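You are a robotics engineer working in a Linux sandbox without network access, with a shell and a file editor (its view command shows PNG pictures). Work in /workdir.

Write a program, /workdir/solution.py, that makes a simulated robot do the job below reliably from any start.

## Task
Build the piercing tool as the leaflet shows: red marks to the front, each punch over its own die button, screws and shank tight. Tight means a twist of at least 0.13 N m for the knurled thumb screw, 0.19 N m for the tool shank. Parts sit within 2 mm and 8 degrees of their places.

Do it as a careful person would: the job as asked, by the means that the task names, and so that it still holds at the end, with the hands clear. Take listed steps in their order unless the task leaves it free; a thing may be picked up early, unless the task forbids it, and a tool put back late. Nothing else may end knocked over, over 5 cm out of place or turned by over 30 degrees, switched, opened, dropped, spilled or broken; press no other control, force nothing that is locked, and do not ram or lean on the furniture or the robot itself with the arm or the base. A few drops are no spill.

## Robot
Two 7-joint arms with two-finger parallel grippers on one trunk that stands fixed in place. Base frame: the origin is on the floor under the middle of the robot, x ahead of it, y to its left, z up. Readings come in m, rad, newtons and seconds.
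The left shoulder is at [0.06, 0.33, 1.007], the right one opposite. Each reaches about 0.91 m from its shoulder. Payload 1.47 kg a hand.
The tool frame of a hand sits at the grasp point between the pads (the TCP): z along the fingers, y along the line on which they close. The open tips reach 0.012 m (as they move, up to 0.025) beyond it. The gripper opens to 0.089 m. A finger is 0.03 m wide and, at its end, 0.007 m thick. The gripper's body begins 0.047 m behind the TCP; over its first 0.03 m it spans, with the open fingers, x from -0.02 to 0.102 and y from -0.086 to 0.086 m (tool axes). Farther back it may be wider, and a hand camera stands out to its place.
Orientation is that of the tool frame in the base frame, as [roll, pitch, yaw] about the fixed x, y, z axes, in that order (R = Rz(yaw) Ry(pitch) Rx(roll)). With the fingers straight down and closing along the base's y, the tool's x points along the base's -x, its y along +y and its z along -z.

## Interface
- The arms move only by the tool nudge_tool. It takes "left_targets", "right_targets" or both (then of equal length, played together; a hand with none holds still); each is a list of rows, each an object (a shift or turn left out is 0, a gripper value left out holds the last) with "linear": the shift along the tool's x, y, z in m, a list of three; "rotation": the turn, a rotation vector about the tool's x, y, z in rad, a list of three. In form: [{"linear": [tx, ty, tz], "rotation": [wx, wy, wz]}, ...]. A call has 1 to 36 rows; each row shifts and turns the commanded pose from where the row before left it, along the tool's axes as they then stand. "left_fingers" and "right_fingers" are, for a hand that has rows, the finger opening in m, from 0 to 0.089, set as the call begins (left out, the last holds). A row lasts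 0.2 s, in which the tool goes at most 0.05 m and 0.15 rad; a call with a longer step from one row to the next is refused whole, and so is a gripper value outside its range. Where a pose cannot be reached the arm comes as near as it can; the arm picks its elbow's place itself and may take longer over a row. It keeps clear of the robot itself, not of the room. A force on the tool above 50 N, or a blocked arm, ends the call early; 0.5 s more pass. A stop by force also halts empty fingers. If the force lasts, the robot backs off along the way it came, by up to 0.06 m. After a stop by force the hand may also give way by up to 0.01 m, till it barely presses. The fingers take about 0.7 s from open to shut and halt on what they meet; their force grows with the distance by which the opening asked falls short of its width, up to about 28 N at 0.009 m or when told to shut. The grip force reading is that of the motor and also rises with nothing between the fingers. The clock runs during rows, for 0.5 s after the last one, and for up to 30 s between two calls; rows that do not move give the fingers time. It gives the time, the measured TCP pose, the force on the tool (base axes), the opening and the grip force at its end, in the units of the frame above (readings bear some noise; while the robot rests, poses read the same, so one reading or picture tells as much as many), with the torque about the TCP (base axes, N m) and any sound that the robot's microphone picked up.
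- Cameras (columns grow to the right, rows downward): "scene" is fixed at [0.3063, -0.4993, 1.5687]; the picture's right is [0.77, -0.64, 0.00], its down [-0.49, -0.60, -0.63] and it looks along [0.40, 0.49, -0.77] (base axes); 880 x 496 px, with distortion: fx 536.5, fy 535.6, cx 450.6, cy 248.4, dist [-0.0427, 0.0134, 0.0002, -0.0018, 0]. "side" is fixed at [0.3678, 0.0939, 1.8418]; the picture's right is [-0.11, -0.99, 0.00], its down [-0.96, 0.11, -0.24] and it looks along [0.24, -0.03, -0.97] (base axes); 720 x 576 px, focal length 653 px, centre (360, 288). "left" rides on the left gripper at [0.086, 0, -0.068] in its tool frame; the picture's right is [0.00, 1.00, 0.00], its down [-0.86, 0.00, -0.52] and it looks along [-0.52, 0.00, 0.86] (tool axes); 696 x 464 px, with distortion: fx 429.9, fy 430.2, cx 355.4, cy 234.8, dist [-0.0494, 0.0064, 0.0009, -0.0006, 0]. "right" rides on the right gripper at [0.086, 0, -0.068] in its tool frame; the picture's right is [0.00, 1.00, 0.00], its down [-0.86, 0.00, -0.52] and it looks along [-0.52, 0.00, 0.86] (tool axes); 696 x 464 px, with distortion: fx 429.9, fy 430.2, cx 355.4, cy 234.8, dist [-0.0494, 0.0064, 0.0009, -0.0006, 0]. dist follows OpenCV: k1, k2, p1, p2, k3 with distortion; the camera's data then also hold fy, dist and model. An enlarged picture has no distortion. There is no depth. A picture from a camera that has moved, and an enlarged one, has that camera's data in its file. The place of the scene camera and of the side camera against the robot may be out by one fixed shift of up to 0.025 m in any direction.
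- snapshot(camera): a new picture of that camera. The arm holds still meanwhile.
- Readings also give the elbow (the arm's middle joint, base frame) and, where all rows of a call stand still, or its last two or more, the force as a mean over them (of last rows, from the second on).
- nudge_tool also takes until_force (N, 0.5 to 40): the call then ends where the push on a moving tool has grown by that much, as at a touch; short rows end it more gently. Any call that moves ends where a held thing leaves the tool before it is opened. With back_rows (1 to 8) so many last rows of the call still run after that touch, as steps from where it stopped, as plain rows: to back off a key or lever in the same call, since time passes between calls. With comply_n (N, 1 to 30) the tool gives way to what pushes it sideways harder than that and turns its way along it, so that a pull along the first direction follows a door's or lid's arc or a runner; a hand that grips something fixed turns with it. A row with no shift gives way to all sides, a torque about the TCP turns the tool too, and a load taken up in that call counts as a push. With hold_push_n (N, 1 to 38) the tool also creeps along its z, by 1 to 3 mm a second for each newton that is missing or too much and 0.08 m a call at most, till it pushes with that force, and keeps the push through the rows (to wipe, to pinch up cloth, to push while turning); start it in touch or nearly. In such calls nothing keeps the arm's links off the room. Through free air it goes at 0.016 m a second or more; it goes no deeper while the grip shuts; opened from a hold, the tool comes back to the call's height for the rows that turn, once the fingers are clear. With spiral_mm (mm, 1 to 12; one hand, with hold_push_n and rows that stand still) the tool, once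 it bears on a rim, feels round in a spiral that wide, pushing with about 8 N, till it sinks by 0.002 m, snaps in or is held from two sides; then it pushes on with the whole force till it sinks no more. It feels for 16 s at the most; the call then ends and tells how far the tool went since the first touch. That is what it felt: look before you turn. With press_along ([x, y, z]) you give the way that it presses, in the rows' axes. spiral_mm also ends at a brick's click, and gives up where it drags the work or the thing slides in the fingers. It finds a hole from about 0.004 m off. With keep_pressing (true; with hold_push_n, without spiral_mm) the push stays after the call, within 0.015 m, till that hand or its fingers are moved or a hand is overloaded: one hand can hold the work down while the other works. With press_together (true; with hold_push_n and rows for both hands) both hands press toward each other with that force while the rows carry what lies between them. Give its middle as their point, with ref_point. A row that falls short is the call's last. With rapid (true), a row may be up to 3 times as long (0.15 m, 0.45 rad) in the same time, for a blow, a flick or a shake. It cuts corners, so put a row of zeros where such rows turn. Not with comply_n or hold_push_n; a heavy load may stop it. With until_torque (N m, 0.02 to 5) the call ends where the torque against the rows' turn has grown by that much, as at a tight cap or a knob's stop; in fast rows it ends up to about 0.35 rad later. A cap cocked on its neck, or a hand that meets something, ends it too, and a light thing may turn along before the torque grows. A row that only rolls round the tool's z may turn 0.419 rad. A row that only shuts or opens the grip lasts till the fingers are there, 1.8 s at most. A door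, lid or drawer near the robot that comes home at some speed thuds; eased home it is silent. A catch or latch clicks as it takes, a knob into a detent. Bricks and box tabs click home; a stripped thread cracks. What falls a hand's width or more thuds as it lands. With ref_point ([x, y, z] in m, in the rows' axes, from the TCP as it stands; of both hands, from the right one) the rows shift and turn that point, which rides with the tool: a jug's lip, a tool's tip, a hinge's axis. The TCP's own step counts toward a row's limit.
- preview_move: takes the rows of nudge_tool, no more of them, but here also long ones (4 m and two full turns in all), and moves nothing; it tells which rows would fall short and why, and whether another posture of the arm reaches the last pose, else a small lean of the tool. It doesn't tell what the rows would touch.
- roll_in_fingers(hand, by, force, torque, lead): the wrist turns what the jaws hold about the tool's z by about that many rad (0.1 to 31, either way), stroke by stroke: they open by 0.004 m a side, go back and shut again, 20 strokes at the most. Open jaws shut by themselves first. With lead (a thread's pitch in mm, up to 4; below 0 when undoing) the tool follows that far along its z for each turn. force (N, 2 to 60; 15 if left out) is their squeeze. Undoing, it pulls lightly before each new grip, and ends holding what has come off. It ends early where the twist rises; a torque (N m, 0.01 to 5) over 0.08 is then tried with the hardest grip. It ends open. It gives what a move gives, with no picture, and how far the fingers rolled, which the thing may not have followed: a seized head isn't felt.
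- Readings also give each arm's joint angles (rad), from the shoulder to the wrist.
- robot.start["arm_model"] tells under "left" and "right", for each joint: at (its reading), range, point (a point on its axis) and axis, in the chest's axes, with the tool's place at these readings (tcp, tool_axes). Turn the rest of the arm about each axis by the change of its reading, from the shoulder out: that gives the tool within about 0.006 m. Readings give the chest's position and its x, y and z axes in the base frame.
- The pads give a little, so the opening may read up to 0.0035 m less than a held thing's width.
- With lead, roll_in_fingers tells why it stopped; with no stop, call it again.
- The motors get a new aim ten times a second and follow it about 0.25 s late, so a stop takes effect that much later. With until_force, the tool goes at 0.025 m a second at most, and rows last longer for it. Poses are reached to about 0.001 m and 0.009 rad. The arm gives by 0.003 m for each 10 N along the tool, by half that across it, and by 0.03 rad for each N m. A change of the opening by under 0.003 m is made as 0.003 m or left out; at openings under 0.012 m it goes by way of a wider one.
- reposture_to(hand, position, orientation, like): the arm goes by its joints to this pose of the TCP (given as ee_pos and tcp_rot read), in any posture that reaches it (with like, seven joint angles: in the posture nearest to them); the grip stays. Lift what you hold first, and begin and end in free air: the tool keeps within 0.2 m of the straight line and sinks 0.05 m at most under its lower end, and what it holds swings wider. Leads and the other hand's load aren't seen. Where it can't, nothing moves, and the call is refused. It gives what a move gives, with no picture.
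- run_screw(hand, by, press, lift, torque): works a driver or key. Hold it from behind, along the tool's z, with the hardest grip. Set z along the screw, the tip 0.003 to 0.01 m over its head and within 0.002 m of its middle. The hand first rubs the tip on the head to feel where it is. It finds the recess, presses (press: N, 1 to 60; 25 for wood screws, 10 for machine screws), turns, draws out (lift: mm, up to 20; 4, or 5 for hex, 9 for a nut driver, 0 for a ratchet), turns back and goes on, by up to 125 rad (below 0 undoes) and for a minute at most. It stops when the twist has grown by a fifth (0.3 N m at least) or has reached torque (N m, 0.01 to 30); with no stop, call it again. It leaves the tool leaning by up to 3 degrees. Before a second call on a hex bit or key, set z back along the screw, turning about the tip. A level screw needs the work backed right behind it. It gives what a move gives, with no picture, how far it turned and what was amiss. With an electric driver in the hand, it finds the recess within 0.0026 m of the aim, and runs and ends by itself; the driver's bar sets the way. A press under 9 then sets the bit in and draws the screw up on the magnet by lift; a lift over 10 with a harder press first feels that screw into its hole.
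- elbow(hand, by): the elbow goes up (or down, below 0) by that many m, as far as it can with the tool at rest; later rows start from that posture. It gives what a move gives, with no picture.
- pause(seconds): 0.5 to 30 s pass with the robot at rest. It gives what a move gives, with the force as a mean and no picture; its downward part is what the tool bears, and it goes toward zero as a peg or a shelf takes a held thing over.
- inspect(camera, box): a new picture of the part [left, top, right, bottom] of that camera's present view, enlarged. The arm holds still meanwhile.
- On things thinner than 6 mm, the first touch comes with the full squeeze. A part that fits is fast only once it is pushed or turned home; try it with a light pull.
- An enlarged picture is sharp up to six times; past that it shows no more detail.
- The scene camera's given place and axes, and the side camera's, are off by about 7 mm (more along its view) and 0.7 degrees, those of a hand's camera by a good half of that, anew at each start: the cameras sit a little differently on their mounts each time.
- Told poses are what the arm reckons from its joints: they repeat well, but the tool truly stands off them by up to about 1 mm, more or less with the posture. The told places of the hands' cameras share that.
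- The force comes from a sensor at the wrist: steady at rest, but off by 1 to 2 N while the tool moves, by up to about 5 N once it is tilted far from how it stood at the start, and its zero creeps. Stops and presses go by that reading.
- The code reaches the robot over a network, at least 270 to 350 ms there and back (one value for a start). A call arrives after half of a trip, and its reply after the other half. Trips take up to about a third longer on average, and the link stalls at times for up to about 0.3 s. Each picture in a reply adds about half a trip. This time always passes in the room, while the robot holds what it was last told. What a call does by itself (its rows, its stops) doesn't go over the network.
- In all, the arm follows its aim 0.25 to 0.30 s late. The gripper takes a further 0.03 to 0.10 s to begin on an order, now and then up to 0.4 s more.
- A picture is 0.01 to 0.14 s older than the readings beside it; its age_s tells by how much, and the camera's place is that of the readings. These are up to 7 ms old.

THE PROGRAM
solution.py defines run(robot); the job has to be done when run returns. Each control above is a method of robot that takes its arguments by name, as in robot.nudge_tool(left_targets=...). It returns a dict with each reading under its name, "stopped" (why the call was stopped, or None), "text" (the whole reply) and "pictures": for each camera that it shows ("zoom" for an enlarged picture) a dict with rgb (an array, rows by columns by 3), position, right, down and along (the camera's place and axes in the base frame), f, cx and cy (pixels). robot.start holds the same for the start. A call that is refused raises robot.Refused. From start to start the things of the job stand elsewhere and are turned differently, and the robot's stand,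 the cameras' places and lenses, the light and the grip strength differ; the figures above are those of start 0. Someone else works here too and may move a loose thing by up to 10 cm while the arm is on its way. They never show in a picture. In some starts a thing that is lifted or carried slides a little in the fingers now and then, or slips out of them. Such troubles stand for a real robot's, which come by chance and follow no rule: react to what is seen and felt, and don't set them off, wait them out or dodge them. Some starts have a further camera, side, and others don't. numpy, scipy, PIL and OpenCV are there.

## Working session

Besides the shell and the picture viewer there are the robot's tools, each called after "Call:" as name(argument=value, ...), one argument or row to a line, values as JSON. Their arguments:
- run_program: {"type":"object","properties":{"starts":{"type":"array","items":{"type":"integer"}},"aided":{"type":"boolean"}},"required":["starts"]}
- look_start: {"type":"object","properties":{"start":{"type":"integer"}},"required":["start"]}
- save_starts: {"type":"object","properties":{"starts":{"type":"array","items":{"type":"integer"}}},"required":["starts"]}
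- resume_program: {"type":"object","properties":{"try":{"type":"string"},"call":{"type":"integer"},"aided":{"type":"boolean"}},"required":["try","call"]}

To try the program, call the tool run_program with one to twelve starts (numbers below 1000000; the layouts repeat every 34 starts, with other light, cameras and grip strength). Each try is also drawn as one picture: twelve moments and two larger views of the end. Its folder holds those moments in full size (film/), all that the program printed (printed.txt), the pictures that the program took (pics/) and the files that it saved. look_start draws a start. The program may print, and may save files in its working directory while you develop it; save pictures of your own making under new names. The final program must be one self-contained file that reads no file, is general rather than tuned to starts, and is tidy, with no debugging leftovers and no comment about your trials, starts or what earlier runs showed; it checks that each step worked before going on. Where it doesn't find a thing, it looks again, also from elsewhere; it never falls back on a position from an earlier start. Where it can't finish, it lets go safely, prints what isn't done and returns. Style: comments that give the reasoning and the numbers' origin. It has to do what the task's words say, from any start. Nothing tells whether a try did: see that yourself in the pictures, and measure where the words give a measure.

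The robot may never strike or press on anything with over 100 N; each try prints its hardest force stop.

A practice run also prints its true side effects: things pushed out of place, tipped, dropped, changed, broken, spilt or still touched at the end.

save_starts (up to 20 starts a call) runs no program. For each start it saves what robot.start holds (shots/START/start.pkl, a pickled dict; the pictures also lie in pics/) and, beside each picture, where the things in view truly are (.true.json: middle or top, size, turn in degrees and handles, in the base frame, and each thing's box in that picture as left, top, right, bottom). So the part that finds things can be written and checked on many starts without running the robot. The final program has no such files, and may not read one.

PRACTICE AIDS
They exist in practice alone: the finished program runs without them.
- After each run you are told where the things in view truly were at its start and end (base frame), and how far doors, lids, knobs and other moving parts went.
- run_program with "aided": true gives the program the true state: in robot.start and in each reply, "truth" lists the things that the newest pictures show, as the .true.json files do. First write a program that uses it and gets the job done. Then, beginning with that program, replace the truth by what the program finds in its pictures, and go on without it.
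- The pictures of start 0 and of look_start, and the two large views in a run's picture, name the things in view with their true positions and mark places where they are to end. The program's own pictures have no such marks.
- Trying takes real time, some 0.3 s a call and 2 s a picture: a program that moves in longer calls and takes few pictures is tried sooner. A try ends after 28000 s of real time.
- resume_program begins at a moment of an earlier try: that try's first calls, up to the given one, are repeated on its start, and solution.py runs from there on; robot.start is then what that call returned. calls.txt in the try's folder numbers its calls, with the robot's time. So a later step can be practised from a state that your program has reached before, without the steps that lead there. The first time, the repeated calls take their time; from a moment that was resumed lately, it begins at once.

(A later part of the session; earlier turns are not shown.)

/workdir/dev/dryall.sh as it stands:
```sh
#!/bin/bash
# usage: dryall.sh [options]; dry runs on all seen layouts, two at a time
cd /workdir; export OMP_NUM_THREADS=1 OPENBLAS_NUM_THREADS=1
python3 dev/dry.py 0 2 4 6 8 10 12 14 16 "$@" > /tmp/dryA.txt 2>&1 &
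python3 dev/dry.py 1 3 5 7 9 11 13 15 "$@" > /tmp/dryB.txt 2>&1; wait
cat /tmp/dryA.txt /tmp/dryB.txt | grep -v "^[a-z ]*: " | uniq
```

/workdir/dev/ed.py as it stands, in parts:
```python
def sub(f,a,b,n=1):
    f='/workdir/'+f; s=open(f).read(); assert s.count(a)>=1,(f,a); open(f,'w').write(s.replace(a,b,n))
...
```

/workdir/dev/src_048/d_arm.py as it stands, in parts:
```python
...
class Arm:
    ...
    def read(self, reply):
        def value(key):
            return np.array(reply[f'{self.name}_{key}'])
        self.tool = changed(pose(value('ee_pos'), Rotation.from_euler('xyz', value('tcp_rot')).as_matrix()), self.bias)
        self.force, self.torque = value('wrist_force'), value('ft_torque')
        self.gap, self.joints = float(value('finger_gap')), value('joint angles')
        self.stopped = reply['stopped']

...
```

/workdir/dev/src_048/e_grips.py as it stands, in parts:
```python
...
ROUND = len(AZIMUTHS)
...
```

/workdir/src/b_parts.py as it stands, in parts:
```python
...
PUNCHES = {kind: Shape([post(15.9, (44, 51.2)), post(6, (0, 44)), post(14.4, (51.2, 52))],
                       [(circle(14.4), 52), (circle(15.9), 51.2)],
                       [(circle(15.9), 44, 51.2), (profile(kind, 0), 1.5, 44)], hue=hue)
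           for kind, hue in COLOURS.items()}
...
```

```bash
cd /workdir; for r in runs/049_start0 runs/049_start8; do echo $r; grep -E "TROUBLE|PUSH|FETCH|found|truth|no route|Traceback|across|END" $r/log.txt | cut -c1-200; done; grep -B6 -A3 "TROUBLE" runs/049_start8/log.txt | cut -c1-170;  grep -B6 -A12 "TROUBLE" runs/049_start0/log.txt | cut -c1-170
```

```text
runs/049_start0
98 die plate PUSH 16.9 l az56 l21 at [-76 -15   9] w0 d0.0 spare 49 62 tw 25 19 to [831 101 740] y37
117 found 0.85 [834.6  97.2 740.8] yaw -62.13 tilt 0.39
117   truth [([833.0, 97.0, 746.0], -62.0, 0)] mid [834.6  97.2 747.3] [ 0.01 -0.    1.  ]
477 TROUBLE right thumb screw it slipped out of the fingers
492 found 0.7 [ 659.4 -185.3  772.8] yaw -107.27 tilt 89.56
492   truth [] mid [ 661.9 -211.2  773. ] [ 0.1  -1.    0.01]
492 right thumb screw FETCH  12.9 r az5 l6 at [ 4 12 27] w52 d0.0 spare 99 202 tw 11 -34 to [ 557 -349  749] y13
519 found 0.69 [ 557.7 -348.6  748.9] yaw -90.27 tilt 89.65
519   truth [] mid [ 572.6 -369.9  749.1] [ 0.57 -0.82  0.01]
918 END
runs/049_start8
237 stripper plate PUSH 34.3 l az-89 l52 at [ 77 -25  15] w0 d0.0 spare 19 34 tw 27 6 to [862 309 739] y145
256 found 0.9 [866.9 312.2 738.4] yaw 64.94 tilt 0.13
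256   truth [([866.0, 313.0, 746.0], 65.0, 0)] mid [866.9 312.2 744.4] [-0. -0.  1.]
256 stripper plate PUSH 19.1 l az-65 l45 at [ 81 -26  14] w0 d0.0 spare 18 40 tw 6 -5 to [829 268 739] y120
274 found 0.89 [825.8 267.8 739.3] yaw 37.03 tilt 0.69
274   truth [([825.0, 268.0, 746.0], 37.0, 0)] mid [825.9 267.7 745.3] [ 0.01 -0.01  1.  ]
704 TROUBLE tool shank it is not where it was
728 found 0.57 [ 745.2 -171.9  763.1] yaw 89.45 tilt 0.20
728   truth [] mid [ 745.2 -171.8  784.1] [0. 0. 1.]
819 END
693 guide [0.07 0.24 0.18] [ 0.  -0.  -0.1] 0.95
693 miss [ 0.4  -0.01 26.9 ] [-0.03 -0.08  0.25]
698 went to [-0.66  0.31 -0.56] [-0.03  0.12  0.09] [-5.1  2.6 -2.5] None
701 placed [-0.34  0.4  -0.78] [-0.   -0.1  -0.01] 0.76 [np.float64(0.71), np.float64(0.55), np.float64(0.54), np.float64(0.53), np.float64(0.32)]
701 tool shank  0.4 r az110 l30 at [ 0  0 20] w25 d0.0 spare 114 45 tw -25 19 to [711 130 851] y-0
704 seen [ 0.07 -0.01  0.  ] [ 0. -0.  0.] 0.0
704 TROUBLE tool shank it is not where it was
709 wide [ 0.78 -0.23]
710 suspect 0.73 [ 745.3 -171.7  762.7] yaw 89.01 tilt 0.46
711 suspect 0.42 [ 699.8 -420.   751.3] yaw 4.06 tilt 89.75
463 last stroke [-2.1 -0.6  0.4] [ 0.09 -0.14  0.18]
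465 right thumb screw  0.1 r az100 l15 at [ 0  0 41] w20 d0.0 spare 173 75 tw 5 19 to [693  -1 762] y0
469 seen [ 0.14  0.21 -0.01] [-0.01 -0.    0.03] 0.85
472 seen [ 0.1   0.06 -0.  ] [-0.01 -0.01 -0.01] 0.84
473 down [-0.44  0.01 -0.38] [ 0.07 -0.09  0.21] [-0.7  0.5 -0.4] None
474 shut [-0.6  0.6 -0.5] 0.0196
477 TROUBLE right thumb screw it slipped out of the fingers
482 wide [ 0.68 -0.3 ]
483 suspect 0.64 [ 664.3 -230.7  816.6] yaw 92.65 tilt 178.07
484 suspect 0.69 [ 659.5 -185.3  772.3] yaw -84.11 tilt 88.64
485 suspect 0.45 [ 661.2 -561.9  748.5] yaw -179.67 tilt 88.93
486 suspect 0.45 [ 753.9 -509.4  748.5] yaw -68.58 tilt 89.98
492 sure 0.7 [ 659.4 -185.3  772.2] yaw -107.27 tilt 89.56
492 sure 0.7 [ 659.4 -185.3  772.2] yaw -107.27 tilt 89.56
492 sure 0.7 [ 659.4 -185.3  772.2] yaw -107.27 tilt 89.56
492 found 0.7 [ 659.4 -185.3  772.8] yaw -107.27 tilt 89.56
492   truth [] mid [ 661.9 -211.2  773. ] [ 0.1  -1.    0.01]
492 right thumb screw FETCH  12.9 r az5 l6 at [ 4 12 27] w52 d0.0 spare 99 202 tw 11 -34 to [ 557 -349  749] y13
494 seen [ 0.22  0.18 -0.04] [-0.14 -0.02  0.  ] 0.7
```

View /workdir/runs/049_start0/film.png

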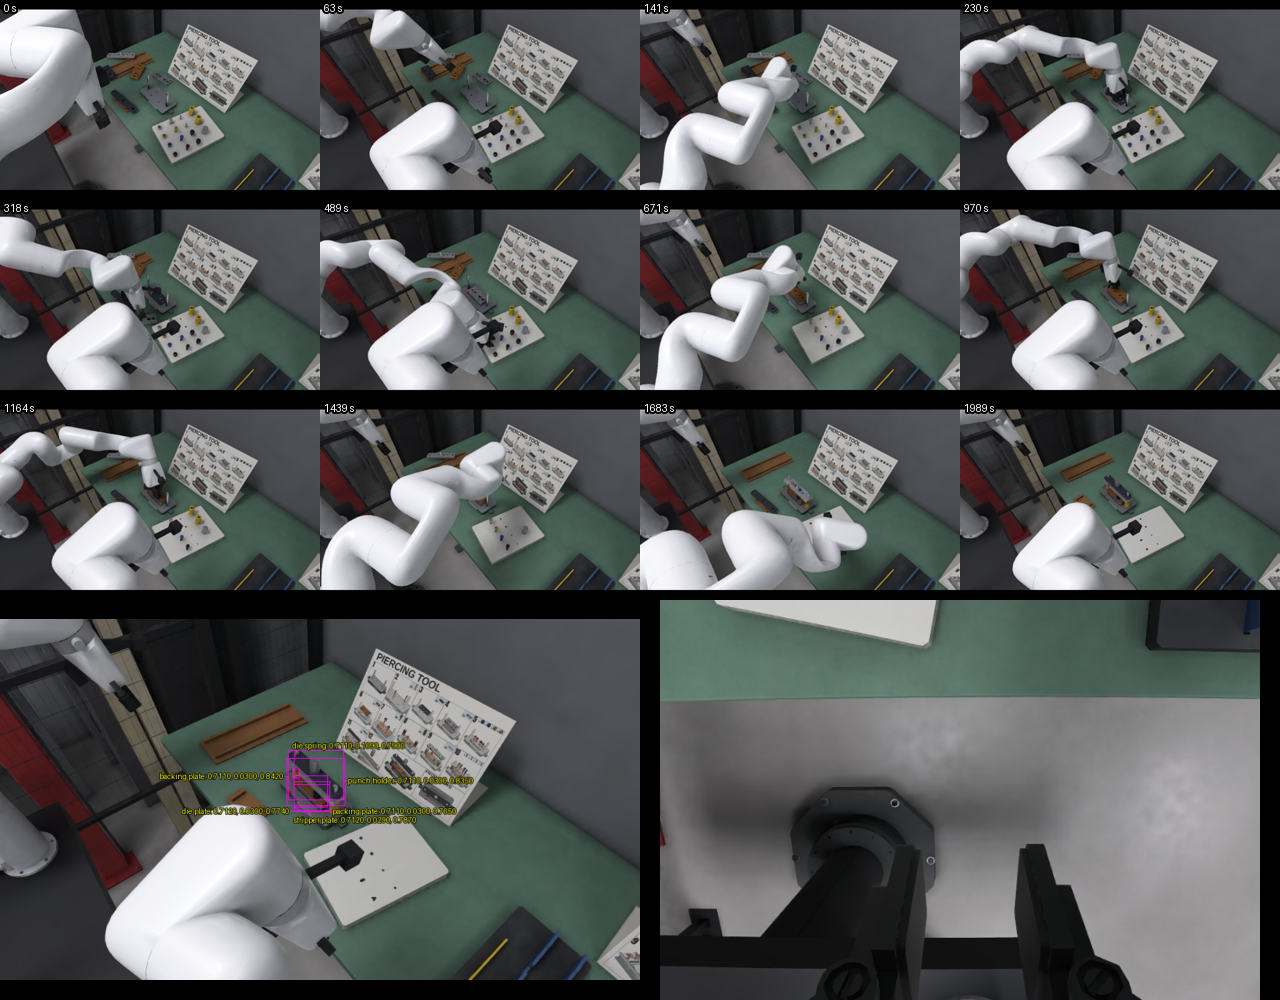

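```bash
cd /workdir && grep -hE "^[0-9]+ (round|square|oblong|triangular) punch|dowel pin  |die spring  " runs/049_start0/log.txt runs/049_start8/log.txt | cut -c1-130; cat src/e_grips.py src/g_plans.py
```

```text
38 left dowel pin  0.2 r az120 l20 at [ 0  0 30] w8 d0.0 spare 140 69 tw -3 2 to [693  61 750] y0
56 right dowel pin  1.2 l az50 l40 at [ 2  2 35] w8 d0.0 spare 41 116 tw 20 21 to [731 -19 750] y0
633 left die spring  1.7 r az130 l25 at [ 0  0 38] w26 d0.3 spare 102 47 tw -19 -8 to [712 108 762] y0
654 right die spring  0.8 r az150 l20 at [ 0  0 29] w26 d0.2 spare 87 84 tw -45 -43 to [712 -48 762] y0
717 round punch  1.7 l az60 l25 at [ 3  4 46] w16 d5.3 spare 69 53 tw 4 76 to [712  73 786] y-60
735 square punch  3.4 l az30 l35 at [ 6  3 49] w16 d16.8 spare 58 122 tw 42 49 to [712  50 786] y0
755 oblong punch  3.4 r az180 l45 at [-7  0 51] w16 d5.8 spare 181 54 tw -90 -79 to [712  10 786] y0
776 triangular punch  1.9 r az170 l25 at [-7  1 49] w16 d2.6 spare 197 53 tw -74 -61 to [712 -13 786] y0
38 left dowel pin  0.4 r az120 l30 at [ 0  0 32] w8 d0.0 spare 160 48 tw -26 11 to [692 161 749] y-0
60 right dowel pin  1.2 l az40 l35 at [ 1  1 34] w8 d0.0 spare 37 129 tw 10 43 to [730  81 749] y-0
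521 left die spring  1.3 l az50 l40 at [ 0  0 34] w26 d0.0 spare 42 195 tw 3 47 to [711 208 761] y-0
546 right die spring  0.8 r az140 l20 at [ 0  0 29] w26 d0.5 spare 54 53 tw -50 -23 to [711  52 761] y-0
588 round punch  1.7 l az50 l20 at [ 2  2 45] w16 d5.3 spare 59 65 tw -4 82 to [711 173 785] y-50
610 square punch  3.2 l az0 l45 at [ 7  0 51] w16 d5.8 spare 52 73 tw 65 89 to [711 150 785] y-0
633 oblong punch  3.6 r az150 l35 at [-6  3 49] w16 d16.8 spare 177 60 tw -73 -35 to [711 110 785] y-0
652 triangular punch  3.2 r az160 l30 at [-7  3 50] w16 d4.1 spare 139 43 tw -83 -46 to [711  87 785] y-0


# ---------------------------------------------------------------- grips
AZIMUTHS = np.arange(0, 360, 10) * DEG
ROUND = len(AZIMUTHS)
# tool: the hand's pose in the part's frame. costs: for that pose turned about the part's z to each azimuth.
Grip = namedtuple('Grip', 'tool width costs')
ANY_WAY = np.ones(ROUND, bool)
# With the pads on a plate's long sides; on a button's round side, or one of them flat on its flat.
ACROSS = np.abs(wrap(AZIMUTHS, np.pi)) < DEG
OFF_THE_FLAT = ACROSS | (np.abs(wrap(AZIMUTHS, np.pi)) > 45 * DEG)


def grips(width, top, depths, suits=ANY_WAY, leans=range(0, 55, 5), offsets=(0,), frame=pose()):
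    """Ways to hold a part, with measures in mm and degrees.

    The base stands at the very end of an upright hand's reach, so the hand leans about
    the line on which the fingers close; a corner of the pads is then their lowest point.
    depths: of that corner below the top. suits: the azimuths that do. offsets: along x.
    """
    result = []
    for lean, depth, offset in product(np.multiply(leans, DEG), depths, offsets):
        # The place on the pad's tip edge that has the middle of the contact over it.
        inward = np.clip(depth / (3 * abs(np.sin(lean)) + 1e-6), 4, 15)
        edge = np.array([np.copysign(15 - inward, -lean) * MM, 0, tip_reach(width * MM)])
        place, axes = np.array([offset, 0, top - depth + inward * abs(np.sin(lean))]) * MM, leaning(0., lean)
        # Deep, upright grips near the middle hold best; leaning back, the camera sees little of the place.
        cost = (0.4 * (lean / (30 * DEG)) ** 2 + 3 * (1 - depth / max(depths)) + ((offset - offsets[0]) / 15) ** 2
                + 1.0 * (lean < 0))
        result.append(Grip(frame @ pose(place - axes @ edge, axes), width * MM, np.where(suits, cost, np.inf)))
    return result


def plate_grips(width, height, depths):
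    return grips(width, height, depths, ACROSS, range(-20, 50, 5), sorted(range(-24, 25, 6), key=abs))


def side_grips(shape, width, heights, depths):
    """Ways to hold a round part that lies on its side: at these heights along it, that far past its axis.

    To stand it up the hand turns by 90 degrees, from as far back as its camera allows
    to as far forward as its wrist does, or the other way.
    """
    body, result = shape.solids[0], []
    axis = carry(body.frame, np.outer(np.arange(-body.half[2], body.half[2], MM / 2), EZ))
    for way in (-1, 1):
        for grip in grips(width, 0, depths, ANY_WAY, (-40, -35, -30, 0, 25, 50, 55, 60), np.multiply(heights, way),
                          pose(axes=turn(-way * 90 * DEG * EY))):
            # The pads touch it along a line, which has to be long enough to keep it from swinging.
            x, _, z = carry(inverse(grip.tool), axis).T
            contact = np.sum((np.abs(x) < 15 * MM) & (z < tip_reach(grip.width))) / 2
            if contact > 3:
                result.append(grip._replace(costs=np.full(ROUND, 20 / contact)))
    return result


def end_grips(width):
    """Ways to hold a part that stands on its head, from which the hand can turn far enough to lay it down."""
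    return grips(width, 0, [24], ANY_WAY, (-40, -35, -30, 50, 55, 60), (0, -5, 5), pose(axes=turn(np.pi * EX)))


# ---------------------------------------------------------------- the job's parts

class Thing:
    """Something on the table; frame is None till it has been found."""

    def __init__(self, name, shape):
        self.name, self.shape, self.frame = name, shape, None

    @property
    def solids(self):
        return [] if self.frame is None else [solid.moved(self.frame) for solid in self.shape.solids]

    @property
    def middle(self):
        return carry(self.frame, self.shape.middle)


class Part(Thing):
    """A part of the tool, with measures in mm.

    seat: where on the base it is put. guide: the name of the thing that it is lined up
    with. entry: how far above the seat it first meets something. drop: how far above the
    seat it may be let go, to slide home. turns: in how many ways round it fits.
    thread: how far it is then screwed down, and twist: how tightly (N m).
    """

    def __init__(self, name, shape, grips, seat, guide, entry, drop, turns=1, side_grips=(), thread=0, twist=0):
        super().__init__(name, shape)
        self.grips, self.side_grips, self.turns = grips, list(side_grips), turns
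        self.seat, self.guide, self.twist = at_mm(*seat), guide, twist
        self.entry, self.drop, self.thread = entry * MM, drop * MM, thread * MM
        self.is_plate = name not in TRAY_PLACES
        # A pin needs its hole in the tray to stand.
        self.stands = self.is_plate or TRAY_PLACES[name][2] == 0
        self.on_tray, self.fallen, self.seated, self.done = not self.is_plate, False, False, False
        # The tilt at which it lies when fallen: a punch rests on its head's rim and its tip.
        self.lies = 85 if shape in PUNCHES.values() else 90
        # The tilts and rolls that it may come to rest at: on either end, unless these are alike, or
        # on its side. A button may lie any way round; a punch lies on a flat.
        rolls = range(0, 360, 30) if shape.lines else (90, 210, 330) if turns == 1 else [0]
        self.reversible = shape in (DOWEL, SPRING)
        self.rests = [(0, 0)] + [(180, 0)] * (not self.reversible) + [(self.lies, roll) for roll in rolls]
        # Spots where it seemed to be, but the fingers met nothing.
        self.ghosts = []
        # The points that must be over their places when it goes in: its axis, or a plate's ends.
        self.leading = np.outer([-0.4, 0.4], EX) * np.ptp(shape.hull[:, 0]) * self.is_plate

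    def grounded(self, axes):
        """Its pose on level ground with these axes."""
        middle, skin = axes @ self.shape.middle, self.shape.skin @ axes.T
        return pose(-np.r_[middle[:2], skin[:, 2].min()], axes)

    def posture(self, tilt=0, roll=0):
        """The same when it is rolled about its axis and tipped over, in degrees."""
        return self.grounded(turn(tilt * DEG * EY) @ turn(roll * DEG * EZ))


def leaflet_steps():
    """The parts in the order of the leaflet's steps 2 to 12."""
    sides = ('left', 'right')
    return [
        *[Part(f'{side} dowel pin', DOWEL, grips(8, 47, (22, 16)), (*at, -12), 'base', 12, 2, ROUND,
               side_grips(DOWEL, 8, (26, 32, 38), [2.3])) for side, at in zip(sides, DOWEL_HOLES)],
        Part('packing plate', PACKING, plate_grips(56, 6, (10, 7.5, 4.5)), (0, 0, 0), 'base', 35, 6),
        Part('die plate', DIE, plate_grips(56, 13, (14, 11.5, 9)), (0, 0, 6), 'base', 29, 3),
        *[Part(f'{kind} die button', BUTTONS[kind], grips(17, 13, (7, 5.5), OFF_THE_FLAT), (x, 0, 6), 'die plate',
               13, 9, 1, side_grips(BUTTONS[kind], 17, range(-5, 17, 3), (17, 12, 7, 5)))
          for kind, x in STATIONS.items()],
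        Part('stripper plate', STRIPPER, plate_grips(56, 12, (11, 8.5)), (0, 0, 19), 'base', 16, 2),
        *[Part(f'{side} thumb screw', SCREW, grips(20, 52, (15, 12, 9)), (*at, 0), 'stripper plate', 31, 10, ROUND,
               side_grips(SCREW, 20, (42, 46, 50), (8, 5)) + end_grips(6), thread=5, twist=0.13)
          for side, at in zip(sides, SCREW_HOLES)],
        *[Part(f'{side} die spring', SPRING, grips(26, 56, (32, 24)), (x, 0, 0), 'base', PILLAR_HEIGHT, 45, ROUND,
               side_grips(SPRING, 26, (34, 44), (11, 7))) for side, x in zip(sides, PILLARS)],
        Part('punch holder', HOLDER, plate_grips(46, 12, (13, 10)) + grips(10, 34, (20, 16)), (0, 0, 56), 'base', 44, 3),
        *[Part(f'{kind} punch', PUNCHES[kind], grips(16, 52, (12, 9, 6.5)), (x, 0, 24), 'punch holder', 44, 20, turns,
               side_grips(PUNCHES[kind], 16, (46, 49, 52), (6, 4.5)) + end_grips(stem))
          for (kind, x), turns, stem in zip(STATIONS.items(), (ROUND, 4, 2, 1), (10, 9, 6, 9))],
        Part('backing plate', BACKING, plate_grips(36, 8, (12, 9, 6.5)), (0, 0, 76), 'base', 24, 2, 2),
        Part('tool shank', SHANK, grips(25, 42, (30, 22)), (0, 0, 90), 'base', 5, 0, ROUND,
             side_grips(SHANK, 25, (24, 32), (11, 7)) + end_grips(25), thread=6, twist=0.19)]


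# ---------------------------------------------------------------- planning
# On each side, the fingers come down past a part with this much room, and let go by that much.
ROOM, RELEASE = 4 * MM, 2.5 * MM
# The cost of a hand that clears its surroundings sideways by no more than so many mm.
TIGHTNESS = {7: 0, 4: 0.5, 2: 2, 1: 6}
# A part is set down on the way if that saves more than this.
DETOUR = 6
# How far a part may slide down in the fingers and still be held.
SLIDE = 20 * MM
# The turn that finishes a threaded part; no stroke is shorter.
LAST_STROKE = 45 * DEG
# For pushing: the shut hand, its fingertips, and the axes that it may have.
SHUT_HAND = hand_points(0)
FINGERTIPS = np.vstack([solid.surface(3 * MM) for solid in finger_solids(0)[:6]])
POKING = leaning(AZIMUTHS[::3, None], np.array([-35, -20, 0, 20, 35, 45, 53]) * DEG).reshape(-1, 3, 3)
# For getting at a fallen part: any axes, with the line on which the fingers close aslant if need be.
ATTITUDES = np.array([turn(heading * DEG * EZ) @ turn(slant * DEG * EX) @ leaning(0., lean * DEG) for heading, slant, lean
                      in product(range(0, 360, 12), (0, -11, 11, -22, 22), (-30, -15, 0, 10, 20, 30, 40, 50, 58))])

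# tool: the hand's pose in the part's frame. drop: how far above the place the hand has to stop.
Carry = namedtuple('Carry', 'cost arm tool width place drop')
# The same, by a grip that is only good for laying the part down again.
Fetch = namedtuple('Fetch', Carry._fields)
# way: the hand's shifts, step by step. end: where that should leave the part.
Push = namedtuple('Push', 'cost arm tool way end')
Stroke = namedtuple('Stroke', 'cost arm tool width angle')


def cheapest(plans):
    return min((plan for plan in plans if np.isfinite(plan.cost)), key=lambda plan: plan.cost, default=None)


def strain(arm, tools, rise=0.1):
    """The cost of tool poses for an arm's last joint, for its reach there and that much higher, and for the fence."""
    spare = np.minimum(arm.spare_reach(tools), arm.spare_reach(shifted(tools, EZ * rise)))
    twist, room = np.abs(arm.twist(tools)), arm.fence_room(tools)
    cost = (np.maximum(35 * MM - np.array([spare, room]), 0) ** 2).sum(0) / (14 * MM) ** 2 + (twist / (100 * DEG)) ** 4
    # What has been tried in vain is better done another way.
    for tried in arm.tried:
        cost = cost + 5 * ((np.linalg.norm(tools[..., :3, 3] - tried[:3, 3], axis=-1) < 15 * MM)
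                           & (np.abs(tools[..., :3, :3] - tried[:3, :3]).max((-2, -1)) < 0.3))
    return np.where((spare > 4 * MM) & (room > 0) & (twist < 158 * DEG) & (tools[..., 2, 2] < -0.4), cost, np.inf)


def rising(tools):
    """The way up, for each unit of height, that keeps the pads in their own planes and so clear of what they span."""
    across = tools[..., :3, 1]
    return (EZ - across[..., 2:] * across) / (1 - across[..., 2:] ** 2)


def crowding(relief, tools, points, allowed=0.0):
    """The cost of tool poses for want of room, and how far they must stay above their places."""
    costs, rises = np.full(len(tools), np.inf), np.zeros(len(tools))
    # A few of the points are enough to rule out most poses.
    left = np.flatnonzero(relief.rise(tools, points[::11], 1) <= allowed)
    for clearance, tightness in TIGHTNESS.items():
        rise = np.maximum(relief.rise(tools[left], points, clearance) + 0.9 * MM, 0)
        cost = np.where(rise <= allowed, tightness + rise / (6 * MM), np.inf)
        better = cost < costs[left]
        costs[left[better]], rises[left[better]] = cost[better], rise[better]
        left = left[costs[left] > tightness]
    return costs, rises


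class Planner:
    """Ways to move one part, with all else as it stands.

    Costs come as arrays by arm, azimuth and grip. held: the grip that a hand has on it now.
    """

    def __init__(self, arms, scene, part, held=None):
        self.arms, self.scene, self.part, self.relief = arms, scene, part, scene.relief(part)
        self.held, self.upright = held, tilt_of(part.frame) < 30 * DEG
        tools, widths, costs = zip(*part.grips + part.side_grips * (not self.upright) + [held] * bool(held))
        self.tools = pose(axes=turn(np.outer(AZIMUTHS, EZ)))[:, None] @ np.array(tools)
        self.widths, self.costs = np.array(widths), np.transpose(costs)
        # Turning a part that fits several ways round is stepping through the azimuths. A profile
        # is kept the way round that it came, as long as that is known.
        price = 4 if 1 < part.turns < ROUND and not (part.is_plate or part.fallen) else 0.2
        self.steps = {step: price * (step > 0) for step in range(0, ROUND, ROUND // part.turns)}

    def holding(self, frame, room=ROOM, drop=0.0, rise=None, every=1):
        """For the part at that pose: the costs of every so many grips, and how far it must stay above."""
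        tools, suited = frame @ self.tools, np.isfinite(self.costs) & (np.arange(len(self.widths)) % every == 0)
        costs, rises = np.full((2,) + suited.shape, np.inf), np.zeros(suited.shape)
        # Unless told otherwise, it has to be lifted over the pillars.
        rise = rise or self.scene.base.frame[2, 3] + (PILLAR_HEIGHT + 12) * MM + SLIDE - frame[2, 3]
        costs[:, suited] = [strain(arm, tools[suited], rise) for arm in self.arms]
< truncated lines 249-292 >
...p.inf), rises)
                  for place, (costs, rises), cost in zip(places, stops, rest)]
        # A plate is pushed first, and a small part fetched into the open, if it is hard to take where it is.
        at_once = 2 * (self.costs + taking).min() if cheapest(plans) else np.inf
        if not self.held and at_once > 2.5 * DETOUR:
            plans = ([push for push in self.first_pushes() if push.cost < at_once] or plans if self.part.is_plate
                     else plans + list(self.fetches(places, np.array(rest))))
        if cheapest(plans) is None:
            raise Trouble('no hand can get at it')
        return cheapest(plans)

    def is_read(self, frame):
        """Only a button's top shows well how it is turned, so it is stood up and looked at before it is put in."""
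        return not self.part.shape.lines or tilt_of(frame) < 30 * DEG

    def resting_places(self):
        """Places to leave the part for a new grip: upright, and if need be on its side or as it lies."""
        part, postures = self.part, []
        # Turning a button over puts a corner of the pads under it; being squat, it bears a short drop.
        drop = 7 * MM * bool(part.shape.lines and not self.upright)
        if part.stands:
            yield from self.free_spots(pose(), np.arange(0, 360 / part.turns, 15 if part.is_plate else 30), drop)
        else:
            yield self.scene.tray_place(part)
        if not part.is_plate:
            postures = [] if self.upright else [part.grounded(part.frame[:3, :3])]
            if abs(part.frame[2, 2]) > 0.3 and (postures or self.held):
                postures += [part.posture(part.lies, roll) for roll in (90, 270)[:1 + bool(part.shape.lines)]]
        for posture in postures:
            yield from self.free_spots(posture, range(0, 360, 30), 4 * MM + drop)

    def free_spots(self, posture, yaws, drop):
        """Free, level places near the robot, on the table or for a plate on rails: a few for each yaw."""
        scene, part = self.scene, self.part
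        supports = [scene.things['rack'], scene.things['stand']] * part.is_plate
        support = Relief([solid for thing in supports for solid in thing.solids], scene.table)
        others = scene.relief(part, *supports)
        points = np.unique(carry(posture, part.shape.skin) * [1, 1, 0], axis=0)
        # A part that can roll is left well inside the table's edge.
        front, left = scene.base.frame[:2, 3] + [(10 if part.is_plate else 65) * MM - FRONT_EDGE, FENCE - 30 * MM]
        spots = np.array(list(product(np.arange(front, front + 0.2, 0.01), np.arange(left - 0.9, left, 0.01), [0])))
        for yaw in np.multiply(yaws, DEG):
            places = pose(spots, turn(yaw * EZ))
            corners = spots[:, None] + carry(at_mm(yaw=yaw) @ posture, part.shape.hull)
            places = places[(corners[..., 0].min(1) > front) & (corners[..., 1].max(1) < left)]
            places = places[others.rise(places, points, 12 if part.is_plate else 35) < scene.table + MM]
            # It lies firmly if each of its outer quarters is borne at the same height.
            places[:, 2, 3] = support.rise(places, points, 4)
            for signs in product((-1, 1), repeat=2):
                quarter = (points[:, :2] * signs > 0.3 * points[:, :2].max(0)).all(1)
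                places = places[support.rise(places, points[quarter], 0) > -MM] if part.is_plate else places
            # The nearest ones for the left arm, for both, and for the right.
            for y in (0.35, 0.2, 0.05, -0.25):
                if len(places):
                    place = places[np.linalg.norm(places[:, :2, 3] - [0.2, y], axis=1).argmin()]
                    places = places[np.linalg.norm(places[:, :3, 3] - place[:3, 3], axis=1) > 0.05]
                    yield Place(place @ posture, None, 0.0, drop)

    def pinches(self):
        """The best few ways to get hold of a small part at all: anywhere along it, askew or by its ends."""
        part, axis = self.part, self.part.frame[:3, 2]
        skin = carry(part.frame, np.vstack([solid.surface(4 * MM) for solid in part.shape.solids]))
        axes = ATTITUDES[np.isfinite([strain(arm, pose(part.middle, ATTITUDES)) for arm in self.arms]).any(0)]
        ups = rising(axes)
        # The part as each hand has it, at the end of its way down and before.
        passing = np.hstack([(skin - part.middle - height * ups[:, None]) @ axes for height in (0, 7 * MM, 16 * MM)])
        # Askew, the pads have to turn it before they hold it.
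        skew = np.arcsin(np.abs(axes[:, :, 1] @ axis))
        awkward = 3 * np.sin(2 * skew) ** 2 + skew + 6 * axes[:, 2, 1] ** 2 + 0.5 * (axes[:, 2, 0] < 0)
        found = []
        # A point of its axis is to lie within the pads, by a margin from their ends and from their sides.
        for along, margin, aside in product(np.array([-4, 0, 4] if part.shape.lines else [-19, -10, 0, 10, 19]) * MM,
                                            np.array([1.7, 2.6, 4, 6.5]) * MM, (-1, -0.5, 0, 0.5, 1)):
            point = along * axis @ axes
            x, z = point[:, 0] - aside * (15 * MM - margin), point[:, 2] + margin
            within = (np.abs(passing[..., 0] - x[:, None]) < 18 * MM) & (passing[..., 2] < z[:, None] + 3 * MM)
            low, high = (pick(passing[..., 1], axis=1, where=within, initial=limit)
                         for pick, limit in ((np.min, 1), (np.max, -1)))
            widths = np.clip(np.ceil((high - low) / (2 * MM) - 1.2) * 2 * MM, 6 * MM, 0.1)
            places = np.stack([x, (low + high) / 2, z - tip_reach(widths)], 1)
            off_balance = abs(along - (skin.mean(0) - part.middle) @ axis)
            found.append((pose(part.middle + (axes @ places[..., None])[..., 0], axes), widths,
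                          awkward + 8 * MM / margin + (off_balance / (18 * MM)) ** 2))
        tools, widths, costs = map(np.concatenate, zip(*found))
        costs = costs + np.array([strain(arm, tools) for arm in self.arms]) + np.where(widths < 0.075, 0, np.inf)
        for width in np.unique(widths[np.isfinite(costs).any(0)]):
            # The fingers reach farther as they close on a part that turns between them.
            points = hand_points(width + 2 * ROOM, width, min(width, 2 * part.shape.solids[0].half[0]))
            for height in (0, 25 * MM):
                chosen = np.isfinite(costs).any(0) & (widths == width)
                at = shifted(tools[chosen], height * rising(tools[chosen]))
                costs[:, chosen] += crowding(self.relief, at, points)[0] / (1 + 3 * (height > 0))
        best = np.column_stack(np.unravel_index(costs.argsort(None)[:30], costs.shape))
        return [(costs[arm, index], self.arms[arm], inverse(part.frame) @ tools[index], widths[index])
                for arm, index in best if np.isfinite(costs[arm, index])]

    def fetches(self, places, rest):
        """Ways to bring a small part to one of these places, from each of which so much is still to do."""
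        frames = np.array([place.frame for place in places])
        # Such a grip is too unsure to stand it up by; it is laid down as it lies, or else on its side.
        turning = np.where(frames[:, 2, :3] @ self.part.frame[2, :3] > 0.99, 0, np.where(abs(frames[:, 2, 2]) < 0.3, 5, np.inf))
        rest = rest + np.where([place.guide is None for place in places], turning, np.inf)
        for cost, arm, tool, width in self.pinches():
            crowded, rises = crowding(self.relief, frames @ tool, hand_points(width + 2 * ROOM), 4 * MM)
            costs = cost + strain(arm, frames @ tool) + crowded + rest
            yield Fetch(costs.min(), arm, tool, width, places[costs.argmin()], rises[costs.argmin()])

    def pokes(self, frame, point, ahead):
        """The few best ways to stand the shut fingertips just outside a plate's side, at that point of its top edge."""
        tips = FINGERTIPS @ np.swapaxes(POKING, 1, 2)
        tools = []
        for height in (self.scene.table + 3 * MM, point[2] - 4.5 * MM):
            rise = height - tips[..., 2].min(1)
            lead = np.where(tips[..., 2] + rise[:, None] < point[2] + 2 * MM, tips @ ahead, -np.inf).argmax(1)
            place = point - 5 * MM * ahead - tips[np.arange(len(tips)), lead]
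            tools.append(pose(np.c_[place[:, :2], rise], POKING))
        tools = np.concatenate(tools)
        # A low, upright finger pushes best.
        costs = (np.array([strain(arm, tools) for arm in self.arms]) + 3 + 2 * tools[:, 2, 2]
                 + 2 * (np.arange(len(tools)) >= len(POKING)) + (tools[:, 2, 0] < 0))
        chosen = np.isfinite(costs).any(0)
        around = Relief([solid.moved(frame) for solid in self.part.shape.solids], 0.0)
        costs[:, chosen] += np.maximum(*[crowding(relief, tools[chosen], SHUT_HAND)[0] for relief in (self.relief, around)])
        best = np.column_stack(np.unravel_index(costs.argsort(None)[:4], costs.shape))
        return [(costs[arm, tool], self.arms[arm], tools[tool]) for arm, tool in best if np.isfinite(costs[arm, tool])]

    def pushes(self, frame):
        """Ways to slide a plate from that pose, with the shut fingertips against one of its sides.

        Friction under it resists turning as if it acted at about 0.7 of the way to the
        corners. So a push at a point of the plate moves it along an arc.
        """
        body, table = self.part.shape.solids[0], self.scene.table
        points, floor = body.surface(6 * MM), on_floor(frame, table)
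        sunk = max(self.relief.rise(frame, points, 0), 0)
        limits = self.scene.base.frame[:2, 3] + [-0.17, FENCE - 60 * MM]
        for heading, share in product(np.arange(4) * 90 * DEG, (-0.75, -0.4, 0, 0.4, 0.75)):
            ahead, aside = turn(heading * EZ)[:, :2].T
            contact = (share * aside - ahead + 2 * EZ) * body.half
            pokes = self.pokes(frame, carry(frame, contact), floor[:3, :3] @ ahead)
            for force in [ahead + slant * aside for slant in (-0.25, 0, 0.25) if pokes]:
                spin = np.cross(contact, force)[2] / (0.7 * np.hypot(*body.half[:2])) ** 2
                scale = 10 * MM / np.linalg.norm(force + spin * np.cross(EZ, contact))
                step, frames = floor @ pose(scale * force, turn(scale * spin * EZ)) @ inverse(floor), [frame]
                while len(frames) < 14 and abs(len(frames) * scale * spin) < 70 * DEG:
                    moved = step @ frames[-1]
                    # A leaning plate rides up on what it leans on; any higher step stops it.
                    rise = self.relief.rise(moved, points, 1) - sunk
                    if rise > 4.5 * MM or moved[0, 3] < limits[0] or moved[1, 3] > max(limits[1], frame[1, 3]):
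                        break
                    frames.append(shifted(moved, EZ * max(rise, 0)))
                way = np.array([carry(moved, contact) - carry(frame, contact) for moved in frames]) * [1, 1, 0]
                way[1:] += 5 * MM * floor[:3, :3] @ ahead
                costs = []
                for cost, arm, tool in pokes:
                    hands = pose(tool[:3, 3] + way, tool[:3, :3])
                    costs.append(cost + np.maximum.accumulate(
                        strain(arm, hands) + crowding(self.relief, hands, SHUT_HAND)[0]))
                for count in range(2, len(frames), 2):
                    cost, (_, arm, tool) = min(zip(np.array(costs)[:, count], pokes), key=lambda pair: pair[0])
                    # Pushed off what it leans on, it falls flat.
                    flat = on_floor(frames[count], table)
                    end = flat if self.relief.rise(flat, points, 0) < MM else frames[count]
                    if np.isfinite(cost):
                        yield Push(DETOUR + cost / 2 + 0.2 * count, arm, inverse(frame) @ tool, way[:count + 1], end)

    def first_pushes(self):
        """Pushes that leave the plate where it can be taken, at once or after two more at the most."""
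        grips = self.tools[np.isfinite(self.costs)][::5]

        def promise(chain):
            tools = chain[2] @ grips
            return chain[0] - 100 * max(np.minimum(arm.spare_reach(tools), arm.fence_room(tools)).max()
                                        for arm in self.arms)
        # A chain is its cost, its first push and the pose that it ends at; of those that end alike, one is kept.
        chains, seen = [(0, None, self.part.frame)], set()
        for _ in range(3):
            longer = sorted(((cost + push.cost, first or push, push.end) for cost, first, frame in chains
                             for push in self.pushes(frame)), key=lambda chain: -chain[0])
            cells = {tuple(np.rint([*chain[2][:2, 3] / (15 * MM), yaw_of(chain[2]) / (10 * DEG)])): chain
                     for chain in longer}
            chains = [chain for cell, chain in cells.items() if cell not in seen]
            seen.update(cells)
            plans = [first._replace(cost=DETOUR + cost + 2 * (self.costs + self.holding(frame, every=5)[0]).min())
                     for cost, first, frame in chains]
            if cheapest(plans):
                break
            chains = sorted(chains, key=promise)[:20]
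        return plans

    def touch(self):
        """The arm, and its pose in the part's frame, that stand the shut fingertips' edge on the part's top."""
        axes = leaning(AZIMUTHS[3:16, None], np.arange(20, 55, 5) * DEG)
        tools = pose(2 * self.part.shape.middle * EZ - axes @ [-15.5 * MM, 0, tip_reach(0) + 0.5 * MM], axes)
        poses = shifted(self.part.frame @ tools, EZ * 3 * MM).reshape(-1, 4, 4)
        # A hand that is there already is preferred. It needs room to turn a step either way.
        costs = [strain(arm, poses) + 3 * arm.parked + np.linalg.norm((poses - arm.aim)[:, :3, :3], axis=(1, 2))
                 for arm in self.arms] + crowding(self.relief, poses, SHUT_HAND)[0]
        costs = ndimage.maximum_filter1d(costs.reshape((2,) + axes.shape[:2]), 3, axis=1)
        arm, row, column = np.unravel_index(costs.argmin(), costs.shape)
        if np.isinf(costs.min()):
            raise Trouble('no hand has room to press it')
        return self.arms[arm], tools[row, column]

    def stroke(self, seat):
        """The best way to turn a threaded part clockwise, right down to its seat."""
        steps = np.arange(ROUND // 2 + 1)
        costs = 0.5 * self.costs + self.holding(seat, rise=35 * MM)[0]
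        # A stroke is as good as the worst of its poses, and short ones cost time.
        total = np.maximum.accumulate([np.roll(costs, step, 1) for step in steps])[1:]
        total += 12 / AZIMUTHS[steps[1:], None, None, None]
        total[AZIMUTHS[steps[1:]] < LAST_STROKE] = np.inf
        step, arm, row, column = np.unravel_index(total.argmin(), total.shape)
        if np.isinf(total.min()):
            raise Trouble('no hand has room to turn it')
        return Stroke(total.min(), self.arms[arm], self.tools[row, column], self.widths[column], AZIMUTHS[step + 1])
```

```bash
cd /workdir && sed -n 95,150p src/g_plans.py; cat dev/dry.py | head -80
```

```text
        return costs, rises

    def any_turn(self, putting):
        return np.min([np.roll(putting, -step, 1) + price for step, price in self.steps.items()], 0)

    def carry(self, taking, place, putting, rises):
        """The best single grip, given the costs at both ends."""
        plans = []
        for step, price in self.steps.items():
            total = self.costs + taking + np.roll(putting, -step, 1) + price
            arm, row, column = np.unravel_index(total.argmin(), total.shape)
            turned = place._replace(frame=place.frame @ at_mm(yaw=AZIMUTHS[step]))
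            plans.append(Carry(total.min(), self.arms[arm], self.tools[row, column], self.widths[column],
                               turned, rises[(row + step) % ROUND, column]))
        return min(plans, key=lambda plan: plan.cost)

    def next_move(self, regrip=False):
        """The plan for the part's next move. regrip: the grip that it is held by will not do for the seat."""
        seat = self.scene.seat_of(self.part)
        seating, rises = self.holding(seat.frame, RELEASE, seat.drop)
        if self.held:
            taking = np.full(seating.shape, np.inf)
            taking[[bool(arm.load) for arm in self.arms], 0, -1] = 0
            seating[..., -1] += np.inf if regrip else 0
        else:
            taking = self.holding(self.part.frame)[0]
        plans = [self.carry(taking, seat, seating + (0 if self.is_read(self.part.frame) else np.inf), rises)]
        # No detour can do better than the cheapest grips at both ends.
        if plans[0].cost < min((self.costs + seating).min() + taking.min(), seating.min() + 3) + DETOUR:
            return plans[0]
        places = list(self.resting_places())
        stops = [self.holding(place.frame, ROOM, place.drop) for place in places]
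        # What is still to come after each stop, by way of two more stops at the most.
        rest = [DETOUR + np.where(rises > 0, np.inf, self.costs + costs + self.any_turn(seating)).min()
                if self.is_read(place.frame) else np.inf for place, (costs, rises) in zip(places, stops)]
        for _ in range(2):
            onward = np.min([self.any_turn(costs) + cost for (costs, _), cost in zip(stops, rest)], 0)
            rest = [min(cost, DETOUR + np.where(rises > 0, np.inf, self.costs + costs + onward).min())
                    for (costs, rises), cost in zip(stops, rest)]
        plans += [self.carry(taking, place, costs + min(cost, 100 if self.held else np.inf), rises)
                  for place, (costs, rises), cost in zip(places, stops, rest)]
        # A plate is pushed first, and a small part fetched into the open, if it is hard to take where it is.
        at_once = 2 * (self.costs + taking).min() if cheapest(plans) else np.inf
        if not self.held and at_once > 2.5 * DETOUR:
            plans = ([push for push in self.first_pushes() if push.cost < at_once] or plans if self.part.is_plate
                     else plans + list(self.fetches(places, np.array(rest))))
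        if cheapest(plans) is None:
            raise Trouble('no hand can get at it')
        return cheapest(plans)

    def is_read(self, frame):
        """Only a button's top shows well how it is turned, so it is stood up and looked at before it is put in."""
        return not self.part.shape.lines or tilt_of(frame) < 30 * DEG

    def resting_places(self):
        """Places to leave the part for a new grip: upright, and if need be on its side or as it lies."""
"""Kinematic dry run of the whole job on the true layouts: no vision, arm by least joint motion."""
exec(open('/workdir/dev/common.py').read())
def truth(s):
    T={}
    for f in glob.glob(f'/workdir/shots/{s}/pics/*.true.json'):
        for t in json.load(open(f))['things']: T.setdefault(t['name'],t)
    return T
def true_scene(sc,s):
    T=truth(s); b=T['round die button']; L=pickle.load(open('/workdir/dev/layouts.pkl','rb'))[s]
    sc.table=0.7392; sc.base.frame=pose([0.7107,np.round((L['base'][1,3]-0.03)*20)/20+0.03,0.7612],turn(-EZ*np.pi/2)); sc.things['leaflet'].frame=L['leaflet']
    tray=pose(b['centre'],turn(EZ*b['yaw']*DEG))@at_mm(75,109,0); tray[2,3]=0.7632; sc.things['tray'].frame=tray
    for p in sc.parts:
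        if not p.is_plate: p.frame=sc.tray_place(p).frame
    lev=lambda t,z: pose([*t['centre'][:2],z],turn(EZ*t['yaw']*DEG))
    sc.things['rack'].frame=lev(T['packing plate'],sc.table)@at_mm(y=128); sc.things['stand'].frame=lev(T['backing plate'],sc.table)
    for p in sc.parts:
        if p.is_plate:
            t=T[p.name]; rel=sc.relief(); best=None
            for a in range(0,360,5):
                f=pose(np.array(t['centre'])-EZ*0.0008,turn(t['tilt']*DEG*turn(a*DEG*EZ)@EX)@turn(EZ*t['yaw']*DEG))@pose(-p.shape.middle)
                r=rel.rise(f,p.shape.skin,0)
                if best is None or r<best[0]: best=r,f
            p.frame=best[1]
class Fake:
    Refused=KeyError
    def __init__(s,start): s.start=start; s.q={}; s.cmd={}; s.gap={'left':OPEN,'right':OPEN}; s.n=0; s.t=0; s.ymax=np.zeros(2); s.calls={}; s.bad=[]; s.width=0
    def bind(s,job):
        s.job=job; s.arm={a.name:a for a in job.arms}
        for a in job.arms: s.q[a.name]=a.joints; s.cmd[a.name]=a.kinematics(a.joints)[0]
    def reply(s,k,dt):
        s.n+=1; s.t+=dt+0.9; s.calls[k]=s.calls.get(k,0)+1; r={'stopped':None}
        for h,a in s.arm.items():
            t=a.kinematics(s.q[h])[0]
            r.update({h+'_ee_pos':t[:3,3],h+'_tcp_rot':Rotation.from_matrix(t[:3,:3]).as_euler('xyz'),h+'_wrist_force':np.zeros(3),h+'_ft_torque':np.zeros(3),h+'_finger_gap':s.gap[h],h+'_joint angles':s.q[h]})
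        return r
    def ik(s,h,goal,shares,q=None,damp=1e-3):
        a=s.arm[h]; q=s.q[h] if q is None else q
        for share in shares:
            t,J,p=a.kinematics(q); m=np.r_[goal[:3,3]-t[:3,3],turn_vector(goal[:3,:3]@t[:3,:3].T)]
            q=np.clip(q+share*J.T@np.linalg.solve(J@J.T+damp*np.eye(6),m),*a.ranges)
        s.q[h]=q
        if p[3:5,1].max()>max(s.ymax.max()+0.002,a.fence-0.10) and s.n>4: s.bad.append((s.n,'y',sys._getframe(1).f_code.co_name,[f.name for f in traceback.extract_stack()[-6:-3]]))
        s.ymax=np.maximum(s.ymax,p[3:5,1]); return np.abs(m).max()
    def nudge_tool(s,**k):
        h='left' if 'left_targets' in k else 'right'; rows=k[h+'_targets']
        if h+'_fingers' in k: s.gap[h]=k[h+'_fingers'] or s.width*(s.gap[h]<0.08)
        for r in rows:
            assert np.linalg.norm(r['linear'])<=0.05 and np.linalg.norm(r['rotation'])<=0.15,r
            s.cmd[h]=s.cmd[h]@pose(r['linear'],turn(r['rotation'])); m=s.ik(h,s.cmd[h],(0.2,0.4,0.7,1,1,1),damp=5e-4)
        m=s.ik(h,s.cmd[h],(1,)*8)
        if m>1e-3: s.bad.append((s.n,h,round(m,4)))
        return s.reply('nudge',0.2*len(rows))
    def elbow(s,hand,by):
        a=s.arm[hand]; z=lambda q:a.kinematics(q)[2][3,2]
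        for _ in range(200):
            q=s.q[hand]; n=np.linalg.svd(a.kinematics(q)[1])[2][-1]*0.03; best=max((q+n,q-n),key=z)
            if z(best)<z(q)+1e-4: break
            s.ik(hand,s.cmd[hand],(1,1),best)
        return s.reply('elbow',0.5)
    def reposture_to(s,hand,position,orientation,like):
        s.cmd[hand]=pose(position,Rotation.from_euler('xyz',orientation).as_matrix()); s.ik(hand,s.cmd[hand],(0.3,)*6+(1,)*6,np.array(like,float))
        return s.reply('reposture',4)
def dry(s,verbose=False):
    t0=time.time()
    ref=load_job('runs/028_start1',33)
    r=Fake(pickle.load(open(f'/workdir/shots/{s}/start.pkl','rb'))); job=Job(r); r.bind(job); sc=job.scene; true_scene(sc,s)
    for a in job.arms: a.read(r.reply('x',0)); a.aim=a.tool; a.straighten(); a.fence=sc.base.frame[1,3]+FENCE
    out=[]
    def note(*a,**k):
        if a[0] in('no route','TROUBLE') or verbose and a[0] in sc.things or a[0] in sc.things and (float(a[1].split()[1 if 'PUSH' in a[1] or 'FETCH' in a[1] else 0])>6): out.append(' '.join(map(str,a))[:150])
    globals()['note']=note
    job.sight=lambda *a:None; job.line_up=lambda part,plan,*a:plan.place.frame; job.measure_held=lambda *a:None; job.locate=lambda part,*a:part.frame
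    Arm.look=lambda *a,**k:None
    take=job.take
    def take2(part,plan): r.width=plan.width; take(part,plan)
    job.take=take2
    def find(part):
        arm=min(job.arms,key=lambda arm:np.linalg.norm(part.middle-arm.shoulder)-0.04*(arm is job.arm))
        job.view_from(arm,np.r_[part.middle[:2],sc.table],0.33)
        for aside,lean in ((-0.07,31),(0.07,31),(0,55)): job.view_from(arm,part.middle+aside*EY,0.25 if part.is_plate else 0.2,0,lean)
```

```bash
cd /workdir && sed -n 80,120p dev/dry.py; cat > /tmp/e.py <<'E'
exec(open('/workdir/dev/ed.py').read())
sub('src/g_plans.py',"""azimuths. A profile
        # is kept""","""azimuths. A punch
        # is kept""")
sub('src/g_plans.py',"price = 4 if 1 < part.turns < ROUND and not (part.is_plate or part.fallen) else 0.2","price = 4 if part.shape in PUNCHES.values() and not part.fallen else 0.2")
E
python3 /tmp/e.py
```

```text
        for aside,lean in ((-0.07,31),(0.07,31),(0,55)): job.view_from(arm,part.middle+aside*EY,0.25 if part.is_plate else 0.2,0,lean)
    job.find=find
    def tighten(part):
        seat=shifted(sc.seat_of(part).frame,-EZ*part.thread); st=Planner(job.arms,sc,part).stroke(seat); arm=st.arm; part.frame=seat
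        job.reach_for(part,arm,st.tool,st.width+2*ROOM); q0=arm.joints
        for k in range(12):
            for a,b in ((0,st.angle),(st.angle,0)): arm.follow([pose(seat[:3,3],turn(-x*EZ)@seat[:3,:3])@st.tool for x in a+(b-a)*eased(st.angle/0.145)])
        if verbose: out.append('stroke %s %.0f %s %s'%(arm.name,st.angle/DEG,q0,arm.joints))
        job.withdraw(arm,0.03)
    job.tighten=tighten
    def square_up(part):
        arm,tool=Planner(job.arms,sc,part).touch(); was=job.arm.aim; job.travel(arm,part.frame@tool,0.025); arm.move(part.frame@tool); arm.lift(0.02)
        if verbose: out.append('touch %s %s'%(arm.name,np.round(apart(was,arm.aim)[1]/DEG)))
    job.square_up=square_up
    for part in sc.parts:
        if FIND: find(part)
        if not job.fit_part(part): break
        if FIND: find(part)
    job.stand_clear()
    print(s,'done' if all(p.done for p in sc.parts) else 'FAILED','t %.0f'%r.t,r.calls,'ymax',r.ymax-job.left.fence,r.bad[-2:],'cpu %.0f'%(time.time()-t0)); print(*['    '+o for o in out[:40 if verbose else 12]],sep='\n',flush=True)
FIND='find' in sys.argv
if __name__=='__main__':
    for s in sys.argv[1:]:
        if s.isdigit(): dry(int(s),'v' in sys.argv)
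```

```bash
cd /workdir && sed -i 's/out\[:40 if verbose/out[:60 if verbose/' dev/dry.py && dev/dryall.sh v > /dev/null; grep -hE "^[0-9]+ (done|FAIL)|round punch|triangular punch" /tmp/dryA.txt /tmp/dryB.txt | awk '/^[0-9]/{printf "\n%s %s:",$1,$2; next}{printf "  %s %s %s %s %s %s", $1,$3,$4,$6,$(NF-11),$NF}'
```

```text
0 done:  round 1.8 r l35 d5.3 y0  triangular 1.9 r l25 d2.6 y0
2 done:  round 1.8 r l35 d5.3 y0  triangular 1.9 r l25 d2.6 y0
4 done:  round 1.7 l l15 d0.0 y0  triangular 2.3 l l30 d7.2 y0
6 done:  round 2.6 l l30 d7.1 y0  triangular 2.9 r l20 d2.3 y0
8 done:  round 1.8 l l25 d2.6 y0  triangular 3.1 r l25 d8.8 y0
10 done:  round 1.8 l l25 d0.1 y0  triangular 2.4 r l25 d0.1 y0
12 done:  round 1.7 r l35 d5.3 y0  triangular 1.7 r l25 d2.6 y0
14 done:  round 2.0 l l30 d7.1 y0  triangular 2.9 r l20 d2.3 y0
16 done:  round 1.8 r l35 d5.3 y0  triangular 1.8 r l25 d2.6 y0
1 done:  round 2.0 r l35 d5.3 y0  triangular 2.1 r l25 d2.6 y0
3 done:  round 1.7 l l25 d2.6 y0  triangular 2.0 r l25 d2.6 y0
5 done:  round 1.7 r l35 d5.3 y0  triangular 1.7 r l25 d2.6 y0
7 done:  round 1.9 r l35 d5.3 y0  triangular 2.0 r l25 d2.6 y0
9 done:  round 1.6 r l20 d5.3 y0  triangular 2.2 r l25 d2.6 y0
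11 done:  round 2.0 r l35 d5.3 y0  triangular 2.2 r l25 d2.6 y0
13 done:  round 1.5 l l15 d5.2 y0  triangular 2.5 l l40 d2.3 y0
15 done:  round 1.6 r l20 d5.3 y0  triangular 2.2 r l25 d2.6 y0
```

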